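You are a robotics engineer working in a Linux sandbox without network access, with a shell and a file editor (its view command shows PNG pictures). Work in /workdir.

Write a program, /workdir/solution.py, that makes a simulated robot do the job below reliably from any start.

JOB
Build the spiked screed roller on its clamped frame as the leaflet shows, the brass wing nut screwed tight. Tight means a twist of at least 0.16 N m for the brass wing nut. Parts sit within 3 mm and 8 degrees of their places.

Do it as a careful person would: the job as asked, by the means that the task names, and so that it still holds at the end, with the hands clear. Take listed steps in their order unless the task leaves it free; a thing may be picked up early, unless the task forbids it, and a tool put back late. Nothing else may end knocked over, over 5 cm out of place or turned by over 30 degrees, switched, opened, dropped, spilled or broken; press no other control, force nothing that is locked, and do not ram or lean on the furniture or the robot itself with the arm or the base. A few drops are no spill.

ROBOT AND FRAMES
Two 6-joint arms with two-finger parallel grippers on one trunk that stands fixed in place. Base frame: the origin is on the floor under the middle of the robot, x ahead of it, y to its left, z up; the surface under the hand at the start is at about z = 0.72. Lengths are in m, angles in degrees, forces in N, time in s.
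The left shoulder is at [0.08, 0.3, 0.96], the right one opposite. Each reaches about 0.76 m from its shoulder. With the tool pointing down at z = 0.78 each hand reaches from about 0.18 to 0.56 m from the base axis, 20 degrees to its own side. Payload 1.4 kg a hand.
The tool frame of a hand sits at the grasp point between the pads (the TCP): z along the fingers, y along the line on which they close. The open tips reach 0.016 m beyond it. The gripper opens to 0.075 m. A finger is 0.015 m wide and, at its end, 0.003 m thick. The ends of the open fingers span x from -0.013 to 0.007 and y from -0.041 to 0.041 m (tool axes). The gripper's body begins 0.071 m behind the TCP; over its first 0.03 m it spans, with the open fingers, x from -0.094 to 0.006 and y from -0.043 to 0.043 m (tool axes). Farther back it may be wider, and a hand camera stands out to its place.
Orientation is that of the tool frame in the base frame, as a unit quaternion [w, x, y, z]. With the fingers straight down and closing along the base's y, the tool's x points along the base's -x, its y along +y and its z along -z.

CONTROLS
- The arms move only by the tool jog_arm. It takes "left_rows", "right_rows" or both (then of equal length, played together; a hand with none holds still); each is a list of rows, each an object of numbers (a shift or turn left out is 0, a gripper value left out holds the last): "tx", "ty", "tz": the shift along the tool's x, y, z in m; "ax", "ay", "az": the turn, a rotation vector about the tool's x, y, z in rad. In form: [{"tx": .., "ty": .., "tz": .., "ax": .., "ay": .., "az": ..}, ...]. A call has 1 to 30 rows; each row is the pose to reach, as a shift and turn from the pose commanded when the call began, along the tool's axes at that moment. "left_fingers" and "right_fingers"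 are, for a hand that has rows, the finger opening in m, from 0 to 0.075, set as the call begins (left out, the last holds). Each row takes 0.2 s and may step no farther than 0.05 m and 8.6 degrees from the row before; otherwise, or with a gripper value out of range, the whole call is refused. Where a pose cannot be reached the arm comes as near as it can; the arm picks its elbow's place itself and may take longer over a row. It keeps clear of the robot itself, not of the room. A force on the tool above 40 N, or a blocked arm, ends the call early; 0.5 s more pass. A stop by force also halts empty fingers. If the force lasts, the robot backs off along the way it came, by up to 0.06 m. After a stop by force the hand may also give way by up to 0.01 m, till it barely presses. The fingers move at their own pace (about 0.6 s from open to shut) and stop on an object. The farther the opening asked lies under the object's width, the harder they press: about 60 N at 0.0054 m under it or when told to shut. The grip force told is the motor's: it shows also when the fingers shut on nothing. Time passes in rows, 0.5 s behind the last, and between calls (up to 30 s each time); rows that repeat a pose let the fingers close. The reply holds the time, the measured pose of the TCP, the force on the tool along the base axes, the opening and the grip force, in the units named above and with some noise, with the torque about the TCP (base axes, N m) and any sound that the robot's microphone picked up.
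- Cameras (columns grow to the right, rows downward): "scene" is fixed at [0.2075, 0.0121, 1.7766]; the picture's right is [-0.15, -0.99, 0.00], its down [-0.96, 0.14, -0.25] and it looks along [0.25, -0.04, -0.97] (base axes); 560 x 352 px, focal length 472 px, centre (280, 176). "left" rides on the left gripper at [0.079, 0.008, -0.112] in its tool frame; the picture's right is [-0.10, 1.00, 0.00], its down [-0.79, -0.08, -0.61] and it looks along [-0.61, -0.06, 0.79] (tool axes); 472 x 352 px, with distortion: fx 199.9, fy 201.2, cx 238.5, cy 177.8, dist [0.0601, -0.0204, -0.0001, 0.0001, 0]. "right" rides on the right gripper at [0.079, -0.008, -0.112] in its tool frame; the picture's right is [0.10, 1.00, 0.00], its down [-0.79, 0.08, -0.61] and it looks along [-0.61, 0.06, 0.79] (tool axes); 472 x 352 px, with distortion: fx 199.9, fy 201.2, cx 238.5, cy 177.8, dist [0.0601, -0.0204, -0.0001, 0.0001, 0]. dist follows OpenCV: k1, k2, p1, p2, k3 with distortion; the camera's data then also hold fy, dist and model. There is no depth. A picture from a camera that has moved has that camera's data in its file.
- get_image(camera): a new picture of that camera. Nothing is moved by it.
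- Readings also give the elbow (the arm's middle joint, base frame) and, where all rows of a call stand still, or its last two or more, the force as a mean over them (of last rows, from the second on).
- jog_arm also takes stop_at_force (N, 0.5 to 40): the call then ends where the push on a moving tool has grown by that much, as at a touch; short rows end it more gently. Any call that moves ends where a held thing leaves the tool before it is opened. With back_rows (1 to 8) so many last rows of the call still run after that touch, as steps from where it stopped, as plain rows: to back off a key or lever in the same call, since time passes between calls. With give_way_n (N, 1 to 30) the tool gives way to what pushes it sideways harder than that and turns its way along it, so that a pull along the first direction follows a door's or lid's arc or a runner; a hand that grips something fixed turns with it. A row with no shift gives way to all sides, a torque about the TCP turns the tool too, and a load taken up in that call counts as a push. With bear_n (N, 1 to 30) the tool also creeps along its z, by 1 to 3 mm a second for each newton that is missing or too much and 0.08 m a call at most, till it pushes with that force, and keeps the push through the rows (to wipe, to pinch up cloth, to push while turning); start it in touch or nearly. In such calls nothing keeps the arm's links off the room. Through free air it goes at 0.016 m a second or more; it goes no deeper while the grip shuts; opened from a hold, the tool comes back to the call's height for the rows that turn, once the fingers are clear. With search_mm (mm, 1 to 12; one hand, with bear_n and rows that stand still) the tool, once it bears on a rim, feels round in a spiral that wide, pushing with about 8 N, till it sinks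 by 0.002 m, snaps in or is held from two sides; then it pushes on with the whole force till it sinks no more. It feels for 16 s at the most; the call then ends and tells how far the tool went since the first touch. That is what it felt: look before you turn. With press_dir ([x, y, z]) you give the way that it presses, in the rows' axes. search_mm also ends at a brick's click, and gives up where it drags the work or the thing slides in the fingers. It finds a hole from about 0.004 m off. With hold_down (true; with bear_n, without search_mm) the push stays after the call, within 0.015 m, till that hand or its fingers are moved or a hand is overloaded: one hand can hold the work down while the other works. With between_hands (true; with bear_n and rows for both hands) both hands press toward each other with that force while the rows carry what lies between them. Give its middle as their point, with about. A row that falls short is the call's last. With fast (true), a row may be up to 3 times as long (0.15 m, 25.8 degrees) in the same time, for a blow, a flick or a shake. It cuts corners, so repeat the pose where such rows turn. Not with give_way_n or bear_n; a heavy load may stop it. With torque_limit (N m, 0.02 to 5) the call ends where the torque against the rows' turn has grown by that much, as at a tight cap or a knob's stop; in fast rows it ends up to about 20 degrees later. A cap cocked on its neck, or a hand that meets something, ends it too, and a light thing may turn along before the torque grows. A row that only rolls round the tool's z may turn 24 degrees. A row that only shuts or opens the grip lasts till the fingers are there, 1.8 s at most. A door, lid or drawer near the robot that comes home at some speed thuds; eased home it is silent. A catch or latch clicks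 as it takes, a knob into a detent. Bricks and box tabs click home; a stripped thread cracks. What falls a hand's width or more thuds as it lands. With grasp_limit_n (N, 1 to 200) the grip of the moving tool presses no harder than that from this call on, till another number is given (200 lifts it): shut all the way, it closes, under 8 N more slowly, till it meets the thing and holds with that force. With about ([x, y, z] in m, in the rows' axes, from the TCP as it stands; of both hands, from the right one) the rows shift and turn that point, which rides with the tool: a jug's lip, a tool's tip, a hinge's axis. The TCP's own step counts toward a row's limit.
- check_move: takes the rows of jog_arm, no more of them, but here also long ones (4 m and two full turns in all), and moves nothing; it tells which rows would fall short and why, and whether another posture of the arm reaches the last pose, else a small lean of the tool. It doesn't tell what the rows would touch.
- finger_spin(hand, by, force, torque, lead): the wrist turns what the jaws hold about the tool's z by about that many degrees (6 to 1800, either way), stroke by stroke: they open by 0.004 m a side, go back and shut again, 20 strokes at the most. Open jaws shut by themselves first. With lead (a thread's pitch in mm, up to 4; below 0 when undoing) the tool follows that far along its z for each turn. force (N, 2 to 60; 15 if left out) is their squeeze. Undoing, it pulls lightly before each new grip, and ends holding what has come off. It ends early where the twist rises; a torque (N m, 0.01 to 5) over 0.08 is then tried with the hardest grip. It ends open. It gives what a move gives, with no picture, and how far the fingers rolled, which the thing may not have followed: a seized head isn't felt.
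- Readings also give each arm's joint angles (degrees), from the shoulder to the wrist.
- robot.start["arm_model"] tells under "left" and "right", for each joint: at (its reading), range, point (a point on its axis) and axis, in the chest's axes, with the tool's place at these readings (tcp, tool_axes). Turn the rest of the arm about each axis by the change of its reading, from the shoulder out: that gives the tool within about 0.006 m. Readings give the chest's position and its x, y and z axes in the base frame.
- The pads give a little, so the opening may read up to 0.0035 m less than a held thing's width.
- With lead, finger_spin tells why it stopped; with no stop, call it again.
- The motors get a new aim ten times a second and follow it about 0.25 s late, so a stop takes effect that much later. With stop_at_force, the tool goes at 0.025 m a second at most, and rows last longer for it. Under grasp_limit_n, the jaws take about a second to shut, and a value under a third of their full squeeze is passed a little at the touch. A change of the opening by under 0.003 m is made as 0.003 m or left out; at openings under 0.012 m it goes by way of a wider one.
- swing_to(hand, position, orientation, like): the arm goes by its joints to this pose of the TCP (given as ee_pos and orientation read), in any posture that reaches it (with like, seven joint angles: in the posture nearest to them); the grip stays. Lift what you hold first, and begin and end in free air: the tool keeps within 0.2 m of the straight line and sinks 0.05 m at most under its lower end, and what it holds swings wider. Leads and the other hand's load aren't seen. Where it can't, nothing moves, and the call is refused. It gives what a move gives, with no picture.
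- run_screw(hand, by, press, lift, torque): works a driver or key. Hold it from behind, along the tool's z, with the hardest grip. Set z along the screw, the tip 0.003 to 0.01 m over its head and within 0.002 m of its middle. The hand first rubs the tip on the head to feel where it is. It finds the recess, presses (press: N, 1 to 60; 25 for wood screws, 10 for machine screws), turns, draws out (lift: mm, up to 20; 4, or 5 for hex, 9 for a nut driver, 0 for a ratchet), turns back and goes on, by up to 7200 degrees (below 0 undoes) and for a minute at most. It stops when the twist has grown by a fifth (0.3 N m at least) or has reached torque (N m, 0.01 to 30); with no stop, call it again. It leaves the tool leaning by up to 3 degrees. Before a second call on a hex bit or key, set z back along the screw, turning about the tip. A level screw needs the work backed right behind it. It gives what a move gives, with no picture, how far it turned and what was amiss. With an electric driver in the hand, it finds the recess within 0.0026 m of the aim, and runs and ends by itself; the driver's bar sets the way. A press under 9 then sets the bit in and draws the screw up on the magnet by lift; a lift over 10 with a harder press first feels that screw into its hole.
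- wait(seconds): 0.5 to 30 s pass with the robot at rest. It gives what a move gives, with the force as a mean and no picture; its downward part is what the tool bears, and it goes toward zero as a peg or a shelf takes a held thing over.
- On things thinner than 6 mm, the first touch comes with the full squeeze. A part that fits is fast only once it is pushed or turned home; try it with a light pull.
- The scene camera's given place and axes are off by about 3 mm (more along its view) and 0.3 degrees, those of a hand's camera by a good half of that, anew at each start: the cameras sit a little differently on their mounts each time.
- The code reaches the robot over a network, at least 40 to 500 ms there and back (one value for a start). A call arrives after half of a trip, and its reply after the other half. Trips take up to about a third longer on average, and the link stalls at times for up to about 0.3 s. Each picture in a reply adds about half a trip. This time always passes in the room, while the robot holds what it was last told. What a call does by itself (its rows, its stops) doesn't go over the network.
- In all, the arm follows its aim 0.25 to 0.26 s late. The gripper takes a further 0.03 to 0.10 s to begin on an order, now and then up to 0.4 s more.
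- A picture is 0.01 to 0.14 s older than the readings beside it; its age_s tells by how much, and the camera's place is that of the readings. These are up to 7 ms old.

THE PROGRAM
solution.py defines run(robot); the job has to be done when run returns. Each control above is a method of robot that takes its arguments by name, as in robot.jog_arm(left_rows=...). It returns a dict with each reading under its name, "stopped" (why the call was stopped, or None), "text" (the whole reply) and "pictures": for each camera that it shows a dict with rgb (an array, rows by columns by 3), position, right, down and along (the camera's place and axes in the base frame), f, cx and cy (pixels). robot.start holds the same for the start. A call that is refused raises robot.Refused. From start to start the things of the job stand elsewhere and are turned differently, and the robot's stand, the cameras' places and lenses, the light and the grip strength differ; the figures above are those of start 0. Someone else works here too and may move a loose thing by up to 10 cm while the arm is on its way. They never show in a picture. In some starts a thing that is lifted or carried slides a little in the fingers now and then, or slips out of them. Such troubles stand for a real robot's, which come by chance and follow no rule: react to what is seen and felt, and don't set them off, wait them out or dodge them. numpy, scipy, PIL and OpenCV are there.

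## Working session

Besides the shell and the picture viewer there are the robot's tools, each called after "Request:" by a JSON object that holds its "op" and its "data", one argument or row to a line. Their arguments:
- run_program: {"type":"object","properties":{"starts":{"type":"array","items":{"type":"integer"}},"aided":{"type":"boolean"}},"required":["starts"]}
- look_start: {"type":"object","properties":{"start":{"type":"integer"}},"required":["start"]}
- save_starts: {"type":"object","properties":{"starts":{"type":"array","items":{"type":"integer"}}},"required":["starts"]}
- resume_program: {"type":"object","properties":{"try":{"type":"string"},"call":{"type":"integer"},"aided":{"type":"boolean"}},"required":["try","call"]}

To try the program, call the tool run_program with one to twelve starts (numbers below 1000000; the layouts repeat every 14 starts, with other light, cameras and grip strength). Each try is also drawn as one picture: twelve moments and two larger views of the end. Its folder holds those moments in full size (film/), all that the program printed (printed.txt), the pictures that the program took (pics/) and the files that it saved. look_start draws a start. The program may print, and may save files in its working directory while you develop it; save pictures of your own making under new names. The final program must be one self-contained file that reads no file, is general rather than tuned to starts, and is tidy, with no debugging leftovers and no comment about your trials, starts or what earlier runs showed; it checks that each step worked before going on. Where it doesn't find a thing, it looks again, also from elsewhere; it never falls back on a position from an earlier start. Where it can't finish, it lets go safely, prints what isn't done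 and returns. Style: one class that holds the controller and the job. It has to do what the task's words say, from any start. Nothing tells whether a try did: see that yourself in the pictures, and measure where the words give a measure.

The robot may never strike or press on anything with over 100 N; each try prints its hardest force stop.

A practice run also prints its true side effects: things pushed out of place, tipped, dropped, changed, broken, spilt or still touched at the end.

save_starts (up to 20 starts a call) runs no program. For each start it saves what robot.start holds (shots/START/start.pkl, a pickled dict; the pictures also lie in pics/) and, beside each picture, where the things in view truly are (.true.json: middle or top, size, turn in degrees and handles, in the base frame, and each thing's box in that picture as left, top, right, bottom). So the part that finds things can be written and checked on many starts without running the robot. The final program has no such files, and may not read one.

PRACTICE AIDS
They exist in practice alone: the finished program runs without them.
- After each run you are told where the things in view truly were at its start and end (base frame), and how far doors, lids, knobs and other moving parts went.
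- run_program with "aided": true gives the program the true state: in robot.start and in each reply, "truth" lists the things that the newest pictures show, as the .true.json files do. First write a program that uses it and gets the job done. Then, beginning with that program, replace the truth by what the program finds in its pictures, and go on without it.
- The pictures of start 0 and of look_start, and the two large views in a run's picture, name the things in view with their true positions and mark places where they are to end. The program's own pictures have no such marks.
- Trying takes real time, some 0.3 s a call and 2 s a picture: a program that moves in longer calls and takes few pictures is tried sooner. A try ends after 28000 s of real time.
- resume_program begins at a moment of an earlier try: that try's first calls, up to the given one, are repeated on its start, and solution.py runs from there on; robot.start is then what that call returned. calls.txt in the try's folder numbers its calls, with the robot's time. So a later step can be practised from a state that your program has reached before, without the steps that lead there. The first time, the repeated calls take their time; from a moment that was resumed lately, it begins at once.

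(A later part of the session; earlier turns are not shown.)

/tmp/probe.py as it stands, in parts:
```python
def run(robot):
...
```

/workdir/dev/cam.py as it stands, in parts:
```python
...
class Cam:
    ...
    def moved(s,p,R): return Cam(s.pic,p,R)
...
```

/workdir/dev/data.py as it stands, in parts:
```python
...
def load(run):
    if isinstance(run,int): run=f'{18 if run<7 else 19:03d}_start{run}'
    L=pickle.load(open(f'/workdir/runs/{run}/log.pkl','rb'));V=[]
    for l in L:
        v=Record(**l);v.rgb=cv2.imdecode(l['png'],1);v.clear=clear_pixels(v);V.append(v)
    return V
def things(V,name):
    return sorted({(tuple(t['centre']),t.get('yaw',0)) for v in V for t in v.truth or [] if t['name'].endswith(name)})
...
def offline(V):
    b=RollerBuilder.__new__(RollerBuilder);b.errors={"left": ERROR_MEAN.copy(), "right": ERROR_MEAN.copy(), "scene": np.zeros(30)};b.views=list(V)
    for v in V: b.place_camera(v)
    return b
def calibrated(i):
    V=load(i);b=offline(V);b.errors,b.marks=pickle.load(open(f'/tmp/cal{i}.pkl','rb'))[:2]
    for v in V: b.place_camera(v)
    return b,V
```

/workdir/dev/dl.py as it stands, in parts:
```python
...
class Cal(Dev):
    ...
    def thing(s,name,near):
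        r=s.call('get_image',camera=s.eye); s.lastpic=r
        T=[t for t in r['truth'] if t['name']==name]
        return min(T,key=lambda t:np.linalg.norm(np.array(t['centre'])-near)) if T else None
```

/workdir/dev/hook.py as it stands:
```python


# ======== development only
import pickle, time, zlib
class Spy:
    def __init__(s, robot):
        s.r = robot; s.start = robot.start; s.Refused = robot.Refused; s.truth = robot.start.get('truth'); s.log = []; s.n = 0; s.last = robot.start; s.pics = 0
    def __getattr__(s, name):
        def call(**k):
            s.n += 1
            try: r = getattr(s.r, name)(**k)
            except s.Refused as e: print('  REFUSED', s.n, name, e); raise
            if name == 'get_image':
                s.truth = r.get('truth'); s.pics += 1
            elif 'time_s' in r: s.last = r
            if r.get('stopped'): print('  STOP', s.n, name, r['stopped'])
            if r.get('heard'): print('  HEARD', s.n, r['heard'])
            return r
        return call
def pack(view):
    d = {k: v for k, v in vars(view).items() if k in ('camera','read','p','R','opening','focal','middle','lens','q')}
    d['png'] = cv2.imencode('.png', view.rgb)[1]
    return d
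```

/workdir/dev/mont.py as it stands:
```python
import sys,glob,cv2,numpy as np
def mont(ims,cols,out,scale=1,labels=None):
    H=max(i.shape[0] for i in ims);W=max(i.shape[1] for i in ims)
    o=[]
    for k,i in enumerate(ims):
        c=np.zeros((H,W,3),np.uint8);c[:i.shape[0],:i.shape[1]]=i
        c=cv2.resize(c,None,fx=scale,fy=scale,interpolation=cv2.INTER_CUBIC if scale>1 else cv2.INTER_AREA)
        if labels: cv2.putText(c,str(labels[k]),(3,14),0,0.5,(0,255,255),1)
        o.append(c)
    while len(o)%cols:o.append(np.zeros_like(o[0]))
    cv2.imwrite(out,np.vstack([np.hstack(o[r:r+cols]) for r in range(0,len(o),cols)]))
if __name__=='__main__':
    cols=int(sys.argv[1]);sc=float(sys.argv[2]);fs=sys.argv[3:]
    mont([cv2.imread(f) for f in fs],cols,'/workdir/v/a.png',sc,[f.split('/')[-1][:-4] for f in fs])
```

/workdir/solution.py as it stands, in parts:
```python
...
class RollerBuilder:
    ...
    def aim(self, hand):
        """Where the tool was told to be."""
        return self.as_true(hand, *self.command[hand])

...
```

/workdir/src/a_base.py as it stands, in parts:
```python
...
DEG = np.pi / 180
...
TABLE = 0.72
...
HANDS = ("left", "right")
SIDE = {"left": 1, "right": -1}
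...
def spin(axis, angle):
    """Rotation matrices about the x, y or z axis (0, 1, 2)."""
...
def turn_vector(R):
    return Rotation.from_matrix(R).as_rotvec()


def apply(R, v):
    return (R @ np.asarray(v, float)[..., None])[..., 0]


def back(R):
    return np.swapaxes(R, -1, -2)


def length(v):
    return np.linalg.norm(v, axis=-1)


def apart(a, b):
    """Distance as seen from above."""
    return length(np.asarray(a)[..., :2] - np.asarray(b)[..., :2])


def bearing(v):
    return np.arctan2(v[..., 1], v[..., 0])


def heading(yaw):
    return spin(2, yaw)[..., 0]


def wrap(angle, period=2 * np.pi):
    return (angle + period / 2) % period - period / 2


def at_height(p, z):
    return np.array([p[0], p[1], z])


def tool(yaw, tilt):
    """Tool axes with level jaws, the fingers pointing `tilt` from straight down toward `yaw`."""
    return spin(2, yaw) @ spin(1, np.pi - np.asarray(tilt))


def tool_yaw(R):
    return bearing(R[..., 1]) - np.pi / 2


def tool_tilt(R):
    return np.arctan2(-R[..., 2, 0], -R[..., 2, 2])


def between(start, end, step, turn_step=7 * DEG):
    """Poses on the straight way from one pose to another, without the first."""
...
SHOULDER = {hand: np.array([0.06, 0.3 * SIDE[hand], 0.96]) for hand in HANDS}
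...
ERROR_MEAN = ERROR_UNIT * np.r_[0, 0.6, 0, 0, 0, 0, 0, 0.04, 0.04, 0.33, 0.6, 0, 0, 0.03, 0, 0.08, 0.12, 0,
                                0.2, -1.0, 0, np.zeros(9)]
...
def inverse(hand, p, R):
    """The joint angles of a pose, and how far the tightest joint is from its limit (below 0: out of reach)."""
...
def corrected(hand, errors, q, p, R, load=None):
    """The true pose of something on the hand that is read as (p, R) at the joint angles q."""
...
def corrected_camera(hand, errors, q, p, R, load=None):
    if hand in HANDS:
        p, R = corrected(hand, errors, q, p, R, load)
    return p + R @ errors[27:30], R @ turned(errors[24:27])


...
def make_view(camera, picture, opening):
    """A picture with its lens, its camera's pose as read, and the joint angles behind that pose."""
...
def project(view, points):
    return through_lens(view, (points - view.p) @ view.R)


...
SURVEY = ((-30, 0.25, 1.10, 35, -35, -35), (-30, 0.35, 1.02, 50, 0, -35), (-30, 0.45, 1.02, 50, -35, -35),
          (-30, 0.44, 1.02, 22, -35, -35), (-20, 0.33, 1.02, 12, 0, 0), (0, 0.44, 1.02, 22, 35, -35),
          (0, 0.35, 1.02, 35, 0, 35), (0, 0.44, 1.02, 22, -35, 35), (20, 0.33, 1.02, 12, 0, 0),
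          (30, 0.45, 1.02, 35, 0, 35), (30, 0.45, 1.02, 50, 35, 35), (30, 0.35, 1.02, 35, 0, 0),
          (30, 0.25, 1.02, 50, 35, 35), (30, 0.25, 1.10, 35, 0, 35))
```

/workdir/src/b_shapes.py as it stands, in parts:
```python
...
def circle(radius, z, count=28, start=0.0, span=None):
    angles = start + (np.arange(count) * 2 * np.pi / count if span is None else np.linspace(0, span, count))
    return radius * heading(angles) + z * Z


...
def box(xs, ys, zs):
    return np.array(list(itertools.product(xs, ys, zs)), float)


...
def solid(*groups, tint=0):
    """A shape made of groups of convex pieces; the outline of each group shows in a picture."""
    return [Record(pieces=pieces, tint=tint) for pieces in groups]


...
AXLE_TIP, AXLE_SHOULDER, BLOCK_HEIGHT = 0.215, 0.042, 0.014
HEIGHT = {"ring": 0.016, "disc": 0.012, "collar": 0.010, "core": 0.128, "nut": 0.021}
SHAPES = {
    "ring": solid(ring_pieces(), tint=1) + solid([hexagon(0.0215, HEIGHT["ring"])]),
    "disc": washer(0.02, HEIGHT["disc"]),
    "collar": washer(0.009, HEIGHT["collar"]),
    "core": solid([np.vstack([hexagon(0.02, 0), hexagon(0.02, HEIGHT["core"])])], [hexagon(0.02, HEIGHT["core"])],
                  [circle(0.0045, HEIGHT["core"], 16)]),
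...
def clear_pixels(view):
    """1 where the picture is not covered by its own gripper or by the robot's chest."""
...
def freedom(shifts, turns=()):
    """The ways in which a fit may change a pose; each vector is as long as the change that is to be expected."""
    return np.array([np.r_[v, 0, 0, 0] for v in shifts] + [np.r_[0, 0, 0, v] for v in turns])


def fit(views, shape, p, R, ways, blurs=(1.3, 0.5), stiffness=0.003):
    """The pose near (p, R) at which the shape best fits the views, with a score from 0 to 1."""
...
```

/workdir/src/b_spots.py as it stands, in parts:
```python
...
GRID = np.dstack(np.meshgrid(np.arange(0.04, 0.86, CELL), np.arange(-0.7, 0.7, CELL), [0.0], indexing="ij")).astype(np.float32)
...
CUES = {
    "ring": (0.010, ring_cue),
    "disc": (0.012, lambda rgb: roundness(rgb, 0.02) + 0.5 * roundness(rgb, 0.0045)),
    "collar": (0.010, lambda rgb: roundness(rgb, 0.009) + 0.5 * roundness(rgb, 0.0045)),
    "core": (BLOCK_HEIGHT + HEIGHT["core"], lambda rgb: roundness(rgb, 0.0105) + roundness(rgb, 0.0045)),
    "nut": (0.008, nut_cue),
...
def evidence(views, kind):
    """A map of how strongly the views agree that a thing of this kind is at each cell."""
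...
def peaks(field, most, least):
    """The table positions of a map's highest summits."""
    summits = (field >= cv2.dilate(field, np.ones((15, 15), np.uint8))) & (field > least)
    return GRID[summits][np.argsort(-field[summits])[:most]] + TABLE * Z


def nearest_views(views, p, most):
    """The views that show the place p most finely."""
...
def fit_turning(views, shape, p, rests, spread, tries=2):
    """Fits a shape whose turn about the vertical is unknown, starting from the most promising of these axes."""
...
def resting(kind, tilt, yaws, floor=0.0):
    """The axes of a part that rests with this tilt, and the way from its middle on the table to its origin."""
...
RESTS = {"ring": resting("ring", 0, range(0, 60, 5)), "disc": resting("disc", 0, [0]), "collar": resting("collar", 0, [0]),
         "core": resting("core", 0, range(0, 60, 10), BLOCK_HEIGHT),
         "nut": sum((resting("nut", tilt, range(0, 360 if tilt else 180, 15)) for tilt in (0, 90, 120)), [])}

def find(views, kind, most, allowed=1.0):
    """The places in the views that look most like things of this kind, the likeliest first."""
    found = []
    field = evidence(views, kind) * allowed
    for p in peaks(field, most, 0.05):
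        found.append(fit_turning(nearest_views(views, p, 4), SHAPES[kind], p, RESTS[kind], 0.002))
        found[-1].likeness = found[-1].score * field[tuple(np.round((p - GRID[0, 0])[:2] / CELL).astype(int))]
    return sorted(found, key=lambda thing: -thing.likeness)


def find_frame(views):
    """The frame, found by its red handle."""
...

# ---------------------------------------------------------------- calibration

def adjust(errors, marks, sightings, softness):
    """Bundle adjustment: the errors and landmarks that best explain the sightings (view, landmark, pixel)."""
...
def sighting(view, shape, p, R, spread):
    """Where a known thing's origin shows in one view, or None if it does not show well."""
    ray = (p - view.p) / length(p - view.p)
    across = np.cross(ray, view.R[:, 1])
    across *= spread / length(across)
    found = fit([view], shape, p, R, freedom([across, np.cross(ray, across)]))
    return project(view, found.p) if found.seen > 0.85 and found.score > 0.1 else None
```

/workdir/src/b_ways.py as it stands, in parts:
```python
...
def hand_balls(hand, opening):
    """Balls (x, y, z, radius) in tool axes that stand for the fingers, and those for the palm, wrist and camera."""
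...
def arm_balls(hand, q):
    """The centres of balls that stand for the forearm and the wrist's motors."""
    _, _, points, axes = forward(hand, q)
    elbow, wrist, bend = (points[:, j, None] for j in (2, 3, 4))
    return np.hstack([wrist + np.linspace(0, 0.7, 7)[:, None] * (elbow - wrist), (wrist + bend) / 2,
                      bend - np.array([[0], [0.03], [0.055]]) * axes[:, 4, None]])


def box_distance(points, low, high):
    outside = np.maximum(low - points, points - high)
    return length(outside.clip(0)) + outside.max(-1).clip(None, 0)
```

```bash
cd /workdir
cat >> src/b_ways.py <<'E'


RADIUS = {"ring": 0.029, "disc": 0.02, "collar": 0.009, "core": 0.012, "nut": 0.02}
LEAFLET_LEAN = 30 * DEG


def upright(thing):
    return thing.R[2, 2] > 0.9


def middle_of(thing):
    return thing.p + thing.R[:, 2] * HEIGHT[thing.kind] / 2


def posts_of(thing):
    """Upright cylinders (x, y, radius, bottom, top) that enclose a loose part."""
    radius, height = RADIUS[thing.kind], HEIGHT[thing.kind]
    if upright(thing):
        return [(*thing.p[:2], radius, TABLE, thing.p[2] + height)]
    return [(*(thing.p + s * thing.R[:, 2])[:2], radius, TABLE, TABLE + 2 * min(radius, thing.p[2] - TABLE))
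            for s in np.linspace(0.3 * min(height, 0.02), height - 0.3 * min(height, 0.02), 2 + int(height / 0.02))]


def posts_of_frame(frame):
    """Upright cylinders that enclose the plate, the clamp, the riser and the handle."""
    along = [(0.005, 0.045, 0, 0.006), (0.055, 0.045, 0, 0.006), (0.035, 0.026, 0, 0.028), (0.068, 0.005, 0, 0.112),
             (0.078, 0.006, 0.1, 0.118), (0.09, 0.006, 0.108, 0.119)]
    along += [(x, 0.013, 0.101, 0.127) for x in np.linspace(0.105, 0.203, 9)]
    return [(*(frame.p + x * frame.R[:, 0])[:2], radius, TABLE + bottom, TABLE + top) for x, radius, bottom, top in along]


def post_distance(points, posts):
    across = np.hypot(points[..., :1] - posts[:, 0], points[..., 1:2] - posts[:, 1]) - posts[:, 2]
    up = np.maximum(posts[:, 3] - points[..., 2:], points[..., 2:] - posts[:, 4])
    return (np.hypot(across.clip(0), up.clip(0)) + np.maximum(across, up).clip(None, 0)).min(-1)


def strain(room):
    """What it costs to use poses with this much room; infinite where they cannot be used."""
    cost = (((0.025 - room.things) / 0.012).clip(0) ** 2 + ((15 * DEG - room.joints) / (8 * DEG)).clip(0) ** 2
            + ((0.025 - room.body) / 0.012).clip(0) ** 2)
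    return np.where((room.things > 0.002) & (room.joints > 3 * DEG) & (room.body > -0.035), cost, np.inf)


# ---------------------------------------------------------------- ways to grip

FINGER_CORNERS = np.array([[-0.012, 0, 0.016], [0.005, 0, 0.016]])
WIDTH = {"ring": 0.0565, "disc": 0.038, "collar": 0.0166, "core": 0.019, "nut": 0.0147}
WING_SPAN, WING_LEVEL, CORE_GRIP = 0.0384, 0.0168, 0.08
TILTS = np.array([50, 45, 40, 35, 30, 20, 10, 0, -10, -20, -25]) * DEG
STEEPEST = 50 * DEG


def gripping(point, R, floor):
    """Where tools with these axes stand when their fingertips are around the point and just clear of the floor."""
    pad = np.clip(-0.0035 + tool_tilt(R) / (25 * DEG) * 0.006, -0.0095, 0.0025)[..., None] * X + 0.016 * Z
    p = point - apply(R, pad)
    p[..., 2] = max(floor + 0.002, point[2] - 0.0065) - (R[..., 2, :] @ FINGER_CORNERS.T).min(-1)
    return p


def turned_over(thing):
    return Record(kind=thing.kind, p=thing.p + thing.R[:, 2] * HEIGHT[thing.kind], R=thing.R @ spin(0, np.pi))


def grip_styles(thing):
    """The ways to grip a thing, each with the tool's yaws for it and what it is good for.

    "fit": it can go straight onto the axle; "raise": it can be stood up; "shift": it can only be moved.
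    """
    kind, around = thing.kind, np.arange(0, 360, 10) * DEG

    def style(use, yaws, point, width, part=thing):
        return Record(use=use, yaws=np.ravel(yaws), point=point, width=width, part=part)

    if upright(thing):
        own = bearing(thing.R[:, 0])
        if kind == "core":
            flats = own + (np.arange(30, 390, 60)[:, None] + [-12, 0, 12]) * DEG
            return [style("fit", flats, thing.p + CORE_GRIP * Z, WIDTH[kind])]
        if kind == "nut":
            return [style("fit", [own, own + np.pi], thing.p, WIDTH[kind]),
                    style("shift", [own - np.pi / 2, own + np.pi / 2], thing.p + 0.5 * WING_LEVEL * Z, WING_SPAN)]
        return [style("fit", around, thing.p, WIDTH[kind])]
    if kind == "nut":
        own = bearing(thing.R[:, 2])
        tips = thing.p + WING_LEVEL * thing.R[:, 2]
        return [style("raise", own, tips, WING_SPAN), style("shift", [own, own + np.pi], tips, WING_SPAN),
                style("shift", own + around, middle_of(thing), WING_SPAN)]
    styles = []
    for part in (thing, turned_over(thing)):
        point = part.p + part.R[:, 2] * (CORE_GRIP if kind == "core" else HEIGHT[kind] / 2)
        styles += [style(use, bearing(part.R[:, 2]), point, WIDTH[kind], part)
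                   for use in ("fit" if kind == "core" else "raise", "shift")]
    return styles


def in_hand(thing, p, R):
    """A thing's pose in the axes of a tool at (p, R)."""
    return Record(kind=thing.kind, p=R.T @ (thing.p - p), R=R.T @ thing.R)


def in_room(held, p, R):
    return Record(kind=held.kind, p=p + R @ held.p, R=R @ held.R)
E
python - <<'E'
s=open('/workdir/src/b_spots.py').read()
s=s.replace('''# ---------------------------------------------------------------- calibration''','''def find_leaflet(views, frame):
    """The lower edge of the leaflet that stands behind the frame."""
    p = frame.p + 0.25 * frame.R[:, 0]
    edge = solid([box((0,), (-0.12, 0.06), (0,))])
    near = nearest_views(views, p, 12)
    return max((fit(near, edge, p + ahead * frame.R[:, 0], frame.R, freedom([0.008 * frame.R[:, 0]], [6 * DEG * Z]), (2, 1))
                for ahead in (-0.02, 0, 0.02)), key=lambda found: found.score)


# ---------------------------------------------------------------- calibration''')
s=s.replace('''        found.append(fit_turning(nearest_views(views, p, 4), SHAPES[kind], p, RESTS[kind], 0.002))
''','''        found.append(fit_turning(nearest_views(views, p, 4), SHAPES[kind], p, RESTS[kind], 0.002))
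        found[-1].kind = kind
''')
open('/workdir/src/b_spots.py','w').write(s)
E
cat > /tmp/a.py <<'E'
exec(open('/workdir/dev/data.py').read())
F=pickle.load(open('/tmp/frames.pkl','rb'))
for i in range(14):
    b,V=calibrated(i);f=Record(p=F[i][0],R=F[i][1]);l=find_leaflet(V,f)
    print(i,'%.0f %.1f %.2f'%((l.p-f.p)@f.R[:,0]*1000,bearing((f.R.T@l.R)[:,0])/DEG,l.score),end=' | ')
E
python /tmp/a.py
```

```text
0 249 -1.1 0.59 | 1 253 -1.4 0.57 | 2 235 3.4 0.52 | 3 276 2.4 0.56 | 4 270 -0.3 0.52 | 5 267 -3.9 0.61 | 6 245 6.1 0.36 | 7 246 -1.6 0.53 | 8 271 2.6 0.44 | 9 262 4.7 0.59 | 10 238 8.6 0.49 | 11 259 -1.9 0.60 | 12 265 0.1 0.53 | 13 233 -3.7 0.54 | 
```

```bash
cd /workdir && cat > src/c_control.py <<'E'


ORDER = ("disc", "core") + ("ring",) * 8 + ("disc", "collar", "nut")
PARKED = {hand: (np.array([0.19, 0.53 * SIDE[hand], 1.05]), tool(60 * DEG * SIDE[hand], 20 * DEG)) for hand in HANDS}
WIDEST = 0.075


class RollerBuilder:
    """Drives both arms in calibrated coordinates and does the job with them.

    A step that did not work raises RuntimeError.
    """

    def __init__(self, robot):
        self.robot = robot
        self.reading = robot.start
        self.errors = {"left": ERROR_MEAN.copy(), "right": ERROR_MEAN.copy(), "scene": np.zeros(30)}
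        self.command = {hand: self.read_pose(hand) for hand in HANDS}
        self.aim = {hand: self.pose(hand) for hand in HANDS}
        self.lead = {hand: np.zeros(3) for hand in HANDS}
        self.hand = None
        self.held = None
        self.frame = self.leaflet = self.block = None
        self.loose, self.bare_spots, self.built = [], [], []
        self.core_yaw = 0.0
        self.searches = 0

    # ------------------------------------------------------------ moving

    def read_pose(self, hand):
        R = Rotation.from_quat(np.roll(self.reading[hand + "_orientation"], -1)).as_matrix()
        return np.array(self.reading[hand + "_ee_pos"], float), R

    def as_true(self, hand, p, R):
        return corrected(hand, self.errors[hand], inverse(hand, p, R)[0], p, R)

    def as_read(self, hand, p, R):
        p_read, R_read = p, R
        for _ in range(3):
            p_true, R_true = self.as_true(hand, p_read, R_read)
            p_read, R_read = p_read + p - p_true, R @ back(R_true) @ R_read
        return p_read, R_read

    def pose(self, hand):
        """Where the tool truly is."""
        return self.as_true(hand, *self.read_pose(hand))

    def opening(self, hand):
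        return self.reading[hand + "_gripper_width"]

    def commands(self, hand, poses, step):
        """The commanded poses, a row apart, that lead through these true poses."""
        legs, last = [], self.command[hand]
        for p, R in poses:
            legs.append(between(last, self.as_read(hand, p + self.lead[hand], R), step))
            last = legs[-1][0][-1], legs[-1][1][-1]
        return np.concatenate([leg[0] for leg in legs]), np.concatenate([leg[1] for leg in legs])

    def rows(self, hand, p, R):
        p0, R0 = self.command[hand]
        return {hand + "_rows": [dict(zip(("tx", "ty", "tz", "ax", "ay", "az"), row))
                                 for row in np.c_[(p - p0) @ R0, turn_vector(R0.T @ R)].tolist()]}

    def follow(self, hand, poses, step=0.03, **options):
        """Takes the tool through these poses. False if it was stopped on the way."""
        p, R = self.commands(hand, poses, step)
        for first in range(0, len(p), 30):
            ps, Rs = p[first:first + 30], R[first:first + 30]
            self.reading = self.robot.jog_arm(**self.rows(hand, ps, Rs), **options)
            if self.reading["stopped"]:
                self.command[hand], self.aim[hand] = self.read_pose(hand), self.pose(hand)
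                return False
            self.command[hand] = ps[-1], Rs[-1]
        self.aim[hand] = poses[-1]
        return True

    def glide(self, hand, poses, step=0.03):
        """A move through free air."""
        if not self.follow(hand, poses, step):
            raise RuntimeError("a move was stopped: " + self.reading["stopped"])

    def shift(self, hand, by, step=0.01):
        p, R = self.aim[hand]
        self.glide(hand, [(p + by, R)], step)

    def settle(self, hand, within=0.001, tries=4):
        """Leads the soft arm by as much as it lags until it is where it was sent. Gives what is still missing."""
        for _ in range(tries):
            missing = self.aim[hand][0] - self.pose(hand)[0]
            if length(missing * [1, 1, 0.5]) < within:
                break
            self.lead[hand] = (self.lead[hand] + 0.8 * missing.clip(-0.008, 0.008)).clip(-0.016, 0.016)
            self.glide(hand, [self.aim[hand]])
        return self.aim[hand][0] - self.pose(hand)[0]

    def grip(self, hand, opening, force=200):
        still = [np.array([value] * 2) for value in self.command[hand]]
        self.reading = self.robot.jog_arm(**self.rows(hand, *still), grasp_limit_n=force,
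                                          **{hand + "_fingers": float(min(opening, WIDEST))})
        if self.reading["stopped"]:
            self.command[hand] = self.read_pose(hand)
        return self.opening(hand)

    def swing(self, hand, p, R):
        """Goes by the joints, high above the table. False if the pose cannot be had."""
        read = self.as_read(hand, p, R)
        q, margin = inverse(hand, *read)
        if margin < 3 * DEG:
            return False
        q, sign = q / DEG, -SIDE[hand]
        try:
            self.reading = self.robot.swing_to(
                hand=hand, position=read[0].tolist(), orientation=np.roll(Rotation.from_matrix(read[1]).as_quat(), 1).tolist(),
                like=np.array([sign * q[0], q[1], 0, q[2], q[3], sign * q[4] + 90, sign * q[5]]).tolist())
        except self.robot.Refused:
            return False
        stopped = self.reading["stopped"]
        self.command[hand], self.aim[hand] = (self.read_pose(hand), self.pose(hand)) if stopped else (read, (p, R))
        return not stopped

    def rise(self, hand):
        """Lifts a hand from where it begins to above everything on the table, and parks it."""
        p, R = self.aim[hand]
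        self.glide(hand, [(p + 0.05 * Z, R), (at_height(p - 0.04 * heading(tool_yaw(R)), 1.03), tool(tool_yaw(R), 25 * DEG))])
        self.swing(hand, *PARKED[hand])

    def travel(self, goal, then=()):
        """Takes the working hand to the goal on a clear way. False if it cannot get there or to the poses after it."""
        for way in itertools.islice(self.ways(self.hand, goal), 4):
            p, R = self.commands(self.hand, way + list(then), 0.03)
            some = np.unique(np.linspace(0, len(p) - 1, 30).round().astype(int))
            if "every row is in reach" in self.robot.check_move(**self.rows(self.hand, p[some], R[some]))["text"]:
                self.glide(self.hand, way)
                return True
        return False

    def use(self, hand):
        """Makes this the working hand, or with None neither; the other one is parked."""
        if self.hand not in (None, hand) and not self.travel(PARKED[self.hand]):
            raise RuntimeError("there is no clear way to park the %s hand" % self.hand)
        self.hand = hand

    # ------------------------------------------------------------ looking

    def look(self, camera):
        picture = self.robot.get_image(camera=camera)["pictures"][camera]
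        view = make_view(camera, picture, self.opening(camera) if camera in HANDS else None)
        view.q = inverse(camera, *self.read_pose(camera))[0] if camera in HANDS else np.zeros(6)
        self.place_camera(view)
        view.clear = clear_pixels(view)
        return view

    def place_camera(self, view):
        view.p, view.R = corrected_camera(view.camera, self.errors[view.camera], view.q, *view.read)

    def survey(self, centre, poses):
        """Pictures of the work from above by both hands, taken in postures that differ in every joint."""
        views = []
        for hand in HANDS:
            toward = bearing(centre - SHOULDER[hand])
            for swing, out, z, tilt, aside, roll in poses:
                p = at_height(SHOULDER[hand] + out * heading(toward + swing * DEG), z)
                yaw = bearing(centre + 0.25 * heading(toward) - p) + aside * DEG
                if self.swing(hand, p, tool(yaw, tilt * DEG) @ spin(2, roll * DEG)):
                    self.reading = self.robot.wait(seconds=0.5)
                    views.append(self.look(hand))
            self.swing(hand, *PARKED[hand])
        return views

    def recalibrate(self, views, marks, sightings, softness):
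        self.errors, marks = adjust(self.errors, marks, sightings, softness)
        for view in views:
            self.place_camera(view)
        return marks

    def calibrate(self, views, marks):
        """Finds the arms' errors from where the rings show in the views; `marks` are the rings' rough places."""
        middle = CUES["ring"][0] * Z
        blobs = [(view, project(view, peaks(evidence([view], "ring"), 12, 0.08) + middle)) for view in views]
        marks = marks + middle
        for gate in (30, 14, 6):
            sightings = []
            for view, pixels in blobs:
                gaps = length(project(view, marks)[:, None] - pixels)
                sightings += [(view, i, pixels[gaps[i].argmin()]) for i in range(len(marks))
                              if len(pixels) and gaps[i].min() < gate and gaps[:, gaps[i].argmin()].argmin() == i]
            marks = self.recalibrate(views, marks, sightings, gate / 10)
        rings = [fit_turning(nearest_views(views, p, 4), SHAPES["ring"], p, RESTS["ring"], 0.002) for p in marks - middle]
        sightings = [(view, i, sighting(view, SHAPES["ring"], ring.p, ring.R, 0.002)) for i, ring in enumerate(rings)
                     for view in nearest_views(views, ring.p, 24)]
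        sightings = [s for s in sightings if s[2] is not None]
        if len(sightings) < 50:
            raise RuntimeError("the rings do not show well enough to calibrate the arms")
        self.recalibrate(views, np.array([ring.p for ring in rings]), sightings, 0.3)
        for hand in HANDS:
            self.aim[hand] = self.as_true(hand, *self.command[hand])

    def take_stock(self, views):
        """Finds the parts that are still to be fitted."""
        x, y, _ = np.moveaxis((GRID[:, :] - self.frame.p) @ self.frame.R, -1, 0)
        allowed = (x > -0.25) & (abs(y) < 0.48) & ((GRID - self.leaflet.p) @ self.leaflet.R[:, 0] < 0)
        allowed &= (abs(x - 0.03) > 0.05) | (abs(y) > 0.04)
        self.loose = []
        for kind in ("ring", "core", "disc", "nut", "collar"):
            wanted = ORDER[len(self.built):].count(kind)
            found = find(views, kind, wanted + 3, allowed)[:wanted] if wanted else []
            for thing in found:
                if thing.likeness > LEAST_LIKENESS[kind]:
                    self.loose.append(thing)
                    allowed = allowed & (apart(GRID, middle_of(thing)) > RADIUS[kind] + 0.004)
                    if kind == "core" and upright(thing):
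                        self.block = thing.p

    def get_bearings(self):
        """Calibrates the arms and finds the frame and the parts."""
        for hand in HANDS:
            self.rise(hand)
        views = [self.look("scene")]
        marks = np.array([ring.p for ring in find(views, "ring", 14)[:8]])
        if len(marks) < 4:
            raise RuntimeError("the rings are not in sight")
        views += self.survey(marks.mean(0), SURVEY)
        self.calibrate(views, marks)
        self.frame = find_frame(views)
        if self.frame.score < 0.2:
            raise RuntimeError("the frame is not in sight")
        self.leaflet = find_leaflet(views, self.frame)
        self.take_stock(views)
        places = np.array([at_height(thing.p, TABLE) for thing in self.loose])
        self.bare_spots = np.array([(a + b) / 2 for a, b in itertools.combinations_with_replacement(places, 2)])

    def search(self):
        """Looks for the loose parts anew, from other places each time."""
        self.use(None)
        self.searches += 1
        self.take_stock([self.look("scene")] + self.survey(self.frame.p, SURVEY[self.searches % 2::2]))
E
cat > src/d_plan.py <<'E'

    # ------------------------------------------------------------ planning

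    def seat(self):
        """The height at which the next part's foot comes to rest."""
        return TABLE + AXLE_SHOULDER + sum(HEIGHT[kind] for kind in self.built if kind != "core")

    def posts(self, without=None, axle=True):
        posts = posts_of_frame(self.frame) + [post for thing in self.loose if thing is not without for post in posts_of(thing)]
        if self.block is not None:
            posts += [(*self.block[:2], 0.04, TABLE, TABLE + BLOCK_HEIGHT)]
            if not (without and without.kind == "core" and upright(without)):
                posts += [(*self.block[:2], 0.005, TABLE, TABLE + 0.04)]
        if axle:
            x, y, _ = self.frame.p
            posts += [(x, y, 0.005, TABLE, TABLE + AXLE_TIP), (x, y, 0.029 if "ring" in self.built else 0.02, TABLE, self.seat())]
            if "core" in self.built:
                posts += [(x, y, 0.012, TABLE, CORE_TOP)]
            if "nut" in self.built:
                posts += [(x, y, 0.02, TABLE, TABLE + AXLE_TIP + HEIGHT["nut"])]
        return np.array(posts)

    def room(self, hand, p, R, opening, posts, held=None):
        """For each pose, how far the arm keeps from things, from its joints' limits and from the robot's body."""
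        fingers, rest = hand_balls(hand, opening)
        if held:
            levels = np.linspace(0, HEIGHT[held.kind], 2 + int(HEIGHT[held.kind] / 0.02))
            rim = np.vstack([circle(RADIUS[held.kind], z, 8) for z in levels]) @ held.R.T + held.p
            fingers = np.vstack([fingers, np.c_[rim, np.zeros(len(rim))]])
        balls = np.vstack([fingers, rest])
        arm = arm_balls(hand, inverse(hand, p, R)[0])
        points = np.hstack([balls[:, :3] @ back(R) + p[:, None], arm]).astype(np.float32)
        radii = np.r_[balls[:, 3], np.full(arm.shape[1], 0.034)]
        board = (points - self.leaflet.p) @ self.leaflet.R @ spin(1, LEAFLET_LEAN)
        beside = (points - self.frame.p) @ self.frame.R
        gaps = np.minimum.reduce([post_distance(points, posts.astype(np.float32)),
                                  box_distance(board, np.array([-0.007, -0.4, -0.1]), np.array([1, 0.4, 0.32])),
                                  np.maximum(0.32 - abs(beside[..., 1]), beside[..., 2] - 0.021),
                                  np.where(radii > 0, beside[..., 2], 1)]) - radii
        body = box_distance(points, np.array([-1, -0.42, 0.8]), np.array([0.145, 0.42, 0.96])) - radii
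        return Record(things=gaps.min(1), joints=inverse(hand, *self.as_read(hand, p, R))[1], body=body.min(1))

    def burden(self, hand, ps, R, opening, posts, held=None):
        """For tools with the axes R, the strain in the worst of several places that each has to pass."""
        cost = np.zeros(len(R))
        for p in ps:
            cost[inverse(hand, p, R)[1] < -6 * DEG] = np.inf
        for p in ps:
            able = np.isfinite(cost)
            if able.any():
                cost[able] = np.maximum(cost[able], strain(self.room(hand, p[able], R[able], opening, posts, held)))
        return cost

    def ways(self, hand, goal):
        """Clear ways from where the hand is to the goal, as lists of poses, the shortest first."""
        start, posts = self.aim[hand], self.posts()

        def room(p, R):
            return self.room(hand, p, R, self.opening(hand), posts, self.held)

        def stations(pose):
            p, R = pose
            yaw, reach = bearing(p - SHOULDER[hand]), apart(p, SHOULDER[hand])
            return [pose] + [(at_height(SHOULDER[hand] + out * heading(yaw), z), axes)
                             for z in (0.87, 0.99, 1.07) if z > p[2] - 0.03
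                             for out in (reach, reach - 0.07, 0.34) for axes in (R, tool(yaw, 35 * DEG))]

        ends = np.array([start[0], goal[0]])
        at_ends = room(ends, np.array([start[1], goal[1]])).things
        firsts, lasts, known = stations(start), stations(goal), {}

        def clear(a, b):
            if (id(a), id(b)) not in known:
                p, R = between(a, b, 0.02)
                wanted = (at_ends - 0.004 + 0.15 * length(p[:, None] - ends)).min(1).clip(None, 0.022)
                left = room(p, R)
                known[id(a), id(b)] = ((left.things > wanted) & (left.joints > DEG) & (left.body > -0.04)).all()
            return known[id(a), id(b)]

        options = [[start, a, b, goal] for a in firsts for b in lasts]
        for way in sorted(options, key=lambda way: sum(map(effort, way, way[1:]))):
            if clear(start, way[1]) and clear(way[2], goal) and clear(way[1], way[2]):
                yield [pose for before, pose in zip(way, way[1:]) if pose is not before]

    def plan_fitting(self, hand, held, any_turn=False):
        """The tool's axes for lowering the held part along the axle, and how low its foot can be brought. None if there are none."""
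        keyed = held.kind == "ring" and not any_turn
        R = spin(2, self.core_yaw + np.arange(0, 360, 60 if keyed else 10) * DEG) @ held.R.T
        tip = TABLE + AXLE_TIP
        lowest = max(self.seat(), tip - (held.p[2] + 0.052) / max(-held.R[2, 2], 0.1))
        over, low = (at_height(self.frame.p, z) - R @ held.p for z in (tip + 0.03, lowest))
        away = 0.06 * heading(tool_yaw(R))
        cost = self.burden(hand, [low, over, low - away], R, WIDTH[held.kind] + 0.016, self.posts(held, axle=False))
        cost += (lowest - self.seat()) / 0.03 + (wrap(tool_yaw(R) - bearing(self.frame.p - SHOULDER[hand])) / (30 * DEG)) ** 2
        if held.kind == "nut":
            cost += self.plan_turning(hand)[0]
        best = cost.argmin()
        return Record(R=R[best], lowest=lowest, cost=cost[best]) if np.isfinite(cost[best]) else None

    def plan_turning(self, hand):
        """The strain of strokes about the axle, with the middle yaw and the tilt at which it is least."""
        options = []
        for tilt in (40 * DEG, 45 * DEG, 50 * DEG):
            for middle in bearing(self.frame.p - SHOULDER[hand]) + np.array([0, -10, 10]) * DEG:
                R = tool(middle + np.linspace(-55, 55, 5) * DEG, tilt)
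                p = gripping(self.frame.p, R, self.seat())
                cost = self.burden(hand, [p], R, 0.056, self.posts(axle=False)).max()
                options.append((cost + 0.01 * len(options), middle, tilt))
        return min(options)

    def plan_grasps(self, thing, uses=("fit", "raise", "shift")):
        """The ways to take the thing, the best first."""
        grasps, posts = [], self.posts(thing)
        for hand, style in itertools.product(HANDS, grip_styles(thing)):
            if style.use not in uses:
                continue
            yaws, tilts = (a.ravel() for a in np.meshgrid(style.yaws, TILTS[TILTS < -15 * DEG] if style.use == "raise" else TILTS))
            R, opening = tool(yaws, tilts), min(style.width + 0.017, WIDEST)
            p = gripping(style.point, R, TABLE)
            cost = self.burden(hand, [p], R, opening, posts) + effort(self.aim[hand], (p, R))
            lift = 0.035 if thing.kind == "core" and upright(thing) else 0.025
            backs = np.array([0.0, 0.03, 0.06, -0.03])
            able = np.flatnonzero(np.isfinite(cost))
            if not len(able):
                continue
            ahead = heading(yaws[able])
            readies = [p[able] + lift * Z - back * ahead for back in backs]
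            views = [ready + 0.055 * Z - 0.03 * np.sign(back + 1e-6) * ahead for ready, back in zip(readies, backs)]
            ways = np.array([self.burden(hand, [view, ready, (view + ready) / 2, (ready + p[able]) / 2], R[able], opening, posts)
                             + 10 * abs(back) for ready, view, back in zip(readies, views, backs)])
            fittings = {}
            for n, (i, way) in enumerate(zip(able, ways.argmin(0))):
                held, use = in_hand(style.part, p[i], R[i]), style.use
                total = cost[i] + 0.5 * ways[way, n] + (tilts[i] > 47 * DEG)
                if use == "fit":
                    key = tilts[i]
                    if key not in fittings:
                        fittings[key] = self.plan_fitting(hand, held, any_turn=True)
                    use = "fit" if fittings[key] else "shift"
                    total += fittings[key].cost if fittings[key] else 0
                if np.isfinite(total) and use in uses:
                    grasps.append(Record(thing=thing, hand=hand, use=use, held=held, width=style.width, opening=opening,
                                         cost=total + 12 * (use == "shift"), R=R[i], p=p[i],
                                         ready=readies[way][n], view=views[way][n]))
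        return sorted(grasps, key=lambda grasp: grasp.cost)

    def plan_set_down(self, hand, held, stand_up):
        """Poses at which to let go of the held part so that it can be taken better, the best first."""
        tilt = tool_tilt(self.aim[hand][1])
        tilt = min(tilt + 90 * DEG, STEEPEST) if stand_up else tilt
        posts = self.posts()
        spots = self.bare_spots[post_distance(self.bare_spots + 0.003 * Z, posts) > RADIUS[held.kind] + 0.025]
        chance = np.random.default_rng(self.searches)
        spots, yaws = spots[chance.integers(len(spots), size=600)], chance.uniform(-np.pi, np.pi, 600)
        R = tool(yaws, tilt)
        lowest = (R[0, 2] @ np.vstack([np.vstack(SHAPES[held.kind][0].pieces) @ held.R.T + held.p, FINGER_CORNERS]).T).min()
        p = spots - R @ middle_of(held)
        p[:, 2] = TABLE + 0.0015 - lowest
        cost = self.burden(hand, [p, p + 0.06 * Z], R, self.opening(hand) + 0.017, posts)
        options = []
        for i in np.flatnonzero(cost < np.percentile(cost[np.isfinite(cost)], 60) + 0.5)[:24] if np.isfinite(cost).any() else ():
            lands = landed(in_room(held, p[i], R[i]))
            onward = self.plan_grasps(lands, ("fit", "raise"))
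            options.append(Record(p=p[i], R=R[i], lands=lands, cost=cost[i] + (onward[0].cost if onward else 100)))
        return sorted(options, key=lambda option: option.cost)
E
cat >> src/b_ways.py <<'E'


def landed(thing):
    """How a part that is let go just above the table comes to rest."""
    axis = thing.R[:, 2]
    if axis[2] > 0.8:
        return Record(kind=thing.kind, p=at_height(thing.p, TABLE), R=spin(2, bearing(thing.R[:, 0])))
    rest = resting(thing.kind, 90, [bearing(axis) / DEG + 90])[0]
    return Record(kind=thing.kind, p=at_height(middle_of(thing), TABLE) + rest.offset, R=rest.R)


def effort(start, end):
    """A measure of how long the move from one pose to another is."""
    cosine = ((start[1] * end[1]).sum((-1, -2)) - 1) / 2
    return 2 * length(end[0] - start[0]) + 0.3 * np.arccos(np.clip(cosine, -1, 1))
E
python - <<'E'
s=open('/workdir/src/b_shapes.py').read()
s=s.replace('SHAPES = {','CORE_TOP = TABLE + AXLE_SHOULDER + HEIGHT["disc"] + HEIGHT["core"]\nSHAPES = {')
open('/workdir/src/b_shapes.py','w').write(s)
s=open('/workdir/src/b_spots.py').read()
s=s.replace('''def find(views, kind''','''LEAST_LIKENESS = {"ring": 0.05, "disc": 0.14, "collar": 0.08, "core": 0.09, "nut": 0.06}


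def find(views, kind''')
open('/workdir/src/b_spots.py','w').write(s)
s=open('/workdir/dev/data.py').read()
s=s.replace("b.views=list(V)","b.hand=b.held=b.frame=b.leaflet=b.block=None;b.loose=[];b.built=[];b.core_yaw=0.;b.searches=0;b.aim=dict(PARKED);b.command=dict(PARKED);b.lead={h:np.zeros(3) for h in HANDS};b.reading={h+'_gripper_width':.075 for h in HANDS}")
open('/workdir/dev/data.py','w').write(s)
E
cat > dev/t_stock.py <<'E'
exec(open('/workdir/dev/data.py').read())
for i in map(int,sys.argv[1:]):
    b,V=calibrated(i);b.frame=find_frame(V);b.leaflet=find_leaflet(V,b.frame);b.take_stock(V)
    places = np.array([at_height(thing.p, TABLE) for thing in b.loose])
    b.bare_spots = np.array([(a + c) / 2 for a, c in itertools.combinations_with_replacement(places, 2)])
    T=things(V,'brass wing nut')[0]
    print(i,' '.join('%s %.2f'%(t.kind[:2],t.likeness) for t in b.loose),'nutyaw %.0f'%(wrap(bearing([t for t in b.loose if t.kind=='nut'][0].R[:,0])-T[1]*DEG,np.pi)/DEG),flush=True)
    pickle.dump(vars(b),open(f'/tmp/world{i}.pkl','wb'))
E
(python dev/t_stock.py 0 1 2 3 4 5 6 > /tmp/o1 2>&1 &  python dev/t_stock.py 7 8 9 10 11 12 13 > /tmp/o2 2>&1; wait); cat /tmp/o1 /tmp/o2
```

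```text
0 ri 0.25 ri 0.24 ri 0.24 ri 0.23 ri 0.21 ri 0.21 ri 0.20 ri 0.18 co 0.50 di 0.40 di 0.36 nu 0.15 co 0.23 nutyaw 2
1 ri 0.28 ri 0.27 ri 0.25 ri 0.23 ri 0.21 ri 0.20 ri 0.20 ri 0.18 co 0.47 di 0.44 di 0.38 nu 0.19 co 0.38 nutyaw -4
2 ri 0.25 ri 0.22 ri 0.21 ri 0.20 ri 0.20 ri 0.20 ri 0.19 ri 0.16 co 0.26 di 0.33 di 0.31 nu 0.13 co 0.29 nutyaw 0
3 ri 0.23 ri 0.23 ri 0.22 ri 0.22 ri 0.22 ri 0.19 ri 0.16 ri 0.14 co 0.43 di 0.36 di 0.23 nu 0.16 co 0.31 nutyaw 3
4 ri 0.23 ri 0.22 ri 0.22 ri 0.22 ri 0.21 ri 0.20 ri 0.19 ri 0.18 co 0.32 di 0.43 di 0.42 nu 0.19 co 0.28 nutyaw -2
5 ri 0.28 ri 0.27 ri 0.26 ri 0.24 ri 0.24 ri 0.24 ri 0.23 ri 0.22 co 0.41 di 0.52 di 0.43 nu 0.26 co 0.44 nutyaw 8
6 ri 0.26 ri 0.24 ri 0.24 ri 0.24 ri 0.23 ri 0.22 ri 0.21 ri 0.19 co 0.30 di 0.46 di 0.37 nu 0.10 co 0.44 nutyaw 48
7 ri 0.25 ri 0.22 ri 0.21 ri 0.21 ri 0.20 ri 0.20 ri 0.19 ri 0.16 co 0.41 di 0.48 di 0.27 nu 0.10 co 0.33 nutyaw 4
8 ri 0.20 ri 0.19 ri 0.19 ri 0.19 ri 0.19 ri 0.18 ri 0.17 ri 0.14 co 0.17 di 0.31 di 0.26 nu 0.11 co 0.33 nutyaw 8
9 ri 0.26 ri 0.25 ri 0.25 ri 0.24 ri 0.23 ri 0.23 ri 0.22 ri 0.21 co 0.47 di 0.45 di 0.30 nu 0.21 co 0.38 nutyaw 3
10 ri 0.29 ri 0.27 ri 0.26 ri 0.24 ri 0.24 ri 0.23 ri 0.21 ri 0.20 co 0.34 di 0.45 di 0.43 nu 0.20 co 0.32 nutyaw 3
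11 ri 0.25 ri 0.25 ri 0.24 ri 0.24 ri 0.22 ri 0.21 ri 0.19 ri 0.17 co 0.44 di 0.43 di 0.39 nu 0.21 co 0.35 nutyaw 1
12 ri 0.25 ri 0.24 ri 0.24 ri 0.23 ri 0.23 ri 0.23 ri 0.22 ri 0.22 co 0.24 di 0.40 di 0.32 nu 0.24 co 0.13 nutyaw -0
13 ri 0.25 ri 0.25 ri 0.23 ri 0.21 ri 0.21 ri 0.20 ri 0.18 ri 0.18 co 0.34 di 0.46 di 0.46 nu 0.14 co 0.34 nutyaw 0
```

```bash
cd /workdir && cat > dev/t_plan.py <<'E'
exec(open('/workdir/dev/data.py').read())
import time
def world(i):
    b=RollerBuilder.__new__(RollerBuilder);vars(b).update(pickle.load(open(f'/tmp/world{i}.pkl','rb')));return b
def go(b,hand,pose):
    w=next(b.ways(hand,pose),None)
    b.aim[hand]=pose
    return '!' if w is None else ''
if __name__=='__main__':
  for i in map(int,sys.argv[1:]):
    b=world(i);t=time.time();out=[]
    for kind in ORDER:
        for k in range(4):
            G=sorted((g for t_ in b.loose if t_.kind==kind for g in b.plan_grasps(t_)[:1]),key=lambda g:g.cost)
            if not G:
                th=[t_ for t_ in b.loose if t_.kind==kind][0];out.append('%s NONE %s'%(kind,((th.p-b.frame.p)@b.frame.R*1000)[:2].round()));b.loose.remove(next(t_ for t_ in b.loose if t_ is th)) if False else None
                b.loose=[t_ for t_ in b.loose if t_ is not th];break
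            g=G[0];h=g.hand;s=''
            if b.hand not in (None,h): s+=go(b,b.hand,PARKED[b.hand])
            b.hand=h;b.reading[h+'_gripper_width']=g.opening;s+=go(b,h,(g.view,g.R))
            b.loose=[t_ for t_ in b.loose if t_ is not g.thing];b.held=g.held;b.reading[h+'_gripper_width']=g.width
            s+='%s%s%s%.0f/%.0f'%(kind[:2],h[0].upper(),'' if g.use=='fit' else '['+g.use+']',tool_tilt(g.R)/DEG,g.cost)
            if g.use=='fit':
                f=b.plan_fitting(h,g.held)
                if f: s+=go(b,h,(at_height(b.frame.p,TABLE+AXLE_TIP+.025)-f.R@g.held.p,f.R))
                else: s+='NOFIT'
                b.held=None;out.append(s);break
            O=b.plan_set_down(h,g.held,g.use=='raise')
            if not O: out.append(s+'NODOWN');b.held=None;break
            s+=go(b,h,(O[0].p+.06*Z,O[0].R))+'>%.0f'%O[0].cost;b.loose.append(O[0].lands);b.held=None;out.append(s)
        b.built.append(kind)
    print(i,'%.0fs'%(time.time()-t),' '.join(out),flush=True)
E
(python dev/t_plan.py 0 1 2 3 4 5 6 > /tmp/o1 2>&1 &  python dev/t_plan.py 7 8 9 10 11 12 13 > /tmp/o2 2>&1; wait); cat /tmp/o1 /tmp/o2
```

```text
0 23s diR45/4 coR45/0 riR45/3 riR45/2 riR45/2 riR45/1 riR45/1 riR45/1 riL35/1 riL50/4 diL45/1 coR30/1 nut NONE [ -30. -317.]
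1 41s diR45/3 coR45/1 riR45/3 riR45/2 riR45/2 riR45/1 riR45/1 riR45/1 riR45/1 riL45/2 diR20/1 coR30/1 nuR[raise]-20/1>1 nuR35/1
2 37s diR45/4 coR45/5 riR45/3 riR45/2 riR45/2 riR45/1 riR45/1 riL30/1 riL30/1 riL20/1 diL20/1 !coL30/1 nuL[raise]-20/4>1 nuL30/1
3 38s diR45/4 coR45/0 riR45/3 riR45/2 riR45/2 riR45/1 riR45/1 riR35/1 riL45/2 riR45/4 diR30/1 coR45/1 nuR[raise]-20/9>1 nuR20/1
4 31s diL45/4 coL45/1 riL45/3 riL45/2 riL45/2 riL45/1 riL45/1 riL35/1 riL45/1 ring NONE [207.  40.] diL45/1 coL45/1 nuL[raise]-20/1>1 nuL20/1
5 34s diR45/3 coR45/0 riR45/3 riR45/2 riR45/2 riR45/1 riR45/1 riL40/2 riL45/1 riL35/3NOFIT diL45/1 coR20/1 nuL[shift]45/17>1 nuL[raise]-20/1>1 nuL40/1
6 20s diR45/4 coR45/1 riR45/3 riR45/2 riR45/2 riL45/2 riL45/1 riL35/1 riL20/1 riL45/3 diL35/1 coL35/1 nut NONE [  69. -354.]
7 35s diR45/4 coR45/0 riR45/3 riR45/2 riR45/2 riR45/1 riR45/1 riR40/1 riL50/7 ring NONE [246. 267.] disc NONE [171. -32.] coR20/2 nuR[shift]20/13>0 nuR[raise]-20/0>1 nuR35/1
8 42s diR45/3 coR50/5 riR45/3 riR45/2 riR45/2 riR45/1 riR45/1 riR40/1 riR45/2 riR45/3 diR10/1 coR10/1 nuR[shift]-25/13>1 nuR[raise]-25/1>1 nuR35/1
9 40s diR45/4 coR45/1 riR45/3 riR45/2 riR45/2 riR45/1 riR45/1 riL35/1 riL35/1 riL45/1 diR50/7 coR45/1 nuR[raise]-20/1>1 nuR35/1
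10 39s diR45/4 coR45/0 riR45/3 riR45/2 riR45/2 riR45/1 riR45/1 riR45/1 riL30/1 riL30/1 diL30/1 coL30/1 nuR[raise]-20/3>1 nuR35/1
11 46s diR45/3 coR45/1 riR45/3 riR45/2 riR45/2 riR45/1 riR45/1 riR30/1 riR45/1 riR45/1 diR35/1 coR35/1 nuR[shift]45/13>1 nuR[raise]-25/1>1 nuR20/1
12 32s diR45/4 coR45/1 riR45/3 riR45/2 riR45/2 riR45/1 riR45/1 riR30/1 riL45/2 riR50/5 diR10/1 coL50/13 nuR[shift]50/18>2 nuR[raise]-20/1>1 nuR20/1!
13 30s diR45/4 coR45/1 riR45/3 riR45/2 riR45/2 riR45/1 riL45/1 riL40/1 riL30/1 riL45/2 diL30/1 coR45/2 nuR[shift]45/13>1 nuR[raise]-20/1>1 nuR35/1
```

```bash
cd /workdir
ls runs; head -30 dev/sil.py; ls runs/006*/pics | wc -l
```

```text
002_start12
003_start0
004_start0
005_start0
005_start13
006_start0
007_start0
008_start0
009_start0
010_start0
011_start0
012_start0
013_start0
014_start0
015_start0
016_start0
017_start0
018_start0
018_start1
018_start2
018_start3
018_start4
018_start5
018_start6
019_start10
019_start11
019_start12
019_start13
019_start7
019_start8
019_start9
020_start0
import sys;sys.path.insert(0,'/workdir/dev')
from cam import *
from scipy.optimize import least_squares
def circle(r,z,n,a0=0,a1=2*np.pi,end=False):
    a=np.linspace(a0,a1,n,endpoint=end);return np.c_[r*np.cos(a),r*np.sin(a),np.full(n,z)]
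def ring_solid(g):
    hub,af,z1,z2,tip,rb,rt,ph1,ph2=g
    w=[]
    for k in range(6):
        a0,a1=np.radians(60*k-30),np.radians(60*k+30)
        w.append(np.vstack([circle(r,z,n,a0,a1,True) for z in(-.008,.008) for r,n in((hub,6),(af/2/np.cos(np.pi/6),2))]))
    s=[]
    for z,ph in((z1,ph1),(z2,ph2)):
        for k in range(18):
            c=np.vstack([circle(rb,hub-0.001,6),circle(rt,tip,6)])[:,[2,0,1]]+[0,0,z]
            s.append(c@rz(np.radians(20*k+ph)).T)
    return [np.array(w),np.array(s)]
def render(cam,solid,p,R,box,ss=4):
    x0,y0,x1,y1=box;m=np.zeros(((y1-y0)*ss,(x1-x0)*ss),np.uint8)
    for grp in solid:
        uv=np.round(((cam.proj(grp@R.T+p)-[x0,y0]+0.5)*ss-0.5)*16).astype(np.int32)
        for u in uv: cv2.fillConvexPoly(m,cv2.convexHull(u),255,cv2.LINE_8,4)
    return cv2.resize(m.astype(np.float32)/255,(x1-x0,y1-y0),interpolation=cv2.INTER_AREA)
def blue(rgb):
    f=np.log(rgb.astype(np.float32)+10);return f[...,2]-f[...,0]
if __name__=='__main__':
    from mont import mont
    import pickle
    L=pickle.load(open('runs/004_start0/log.pkl','rb'))
    g0=np.array([.018,.021,.004,-.004,.029,.0016,.0005,0,10])
16
```

```bash
cd /workdir && cat > /tmp/probe.py <<'E'
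def run(robot):
    b = RollerBuilder(Spy(robot)); log=[]
    b.errors=pickle.load(open('/tmp/cal0.pkl','rb'))[0]
    for k in HANDS: b.aim[k]=b.pose(k); b.rise(k)
    print(b.swing('left', np.array([.40,.13,1.16]), tool(-65*DEG,45*DEG)))
    b.grip('right',.05)
    for yaw,tilt,roll in ((15,50,0),(60,50,0),(100,45,0),(100,20,0),(15,70,60),(15,70,-60),(15,70,100),(15,70,-100),(80,85,0)):
        R=tool(yaw*DEG,tilt*DEG)@spin(2,roll*DEG)
        ok=b.swing('right', np.array([.44,.0,1.04])+R@[.04,0,.04], R); b.reading=b.robot.wait(seconds=.5)
        if ok: log.append(dict(pack(b.look('left')),other=b.pose('right'),w=b.opening('right')))
    pickle.dump(log,open('log.pkl','wb'))
E
cat src/*.py dev/hook.py /tmp/probe.py > solution.py
```

```text
(no output)
```

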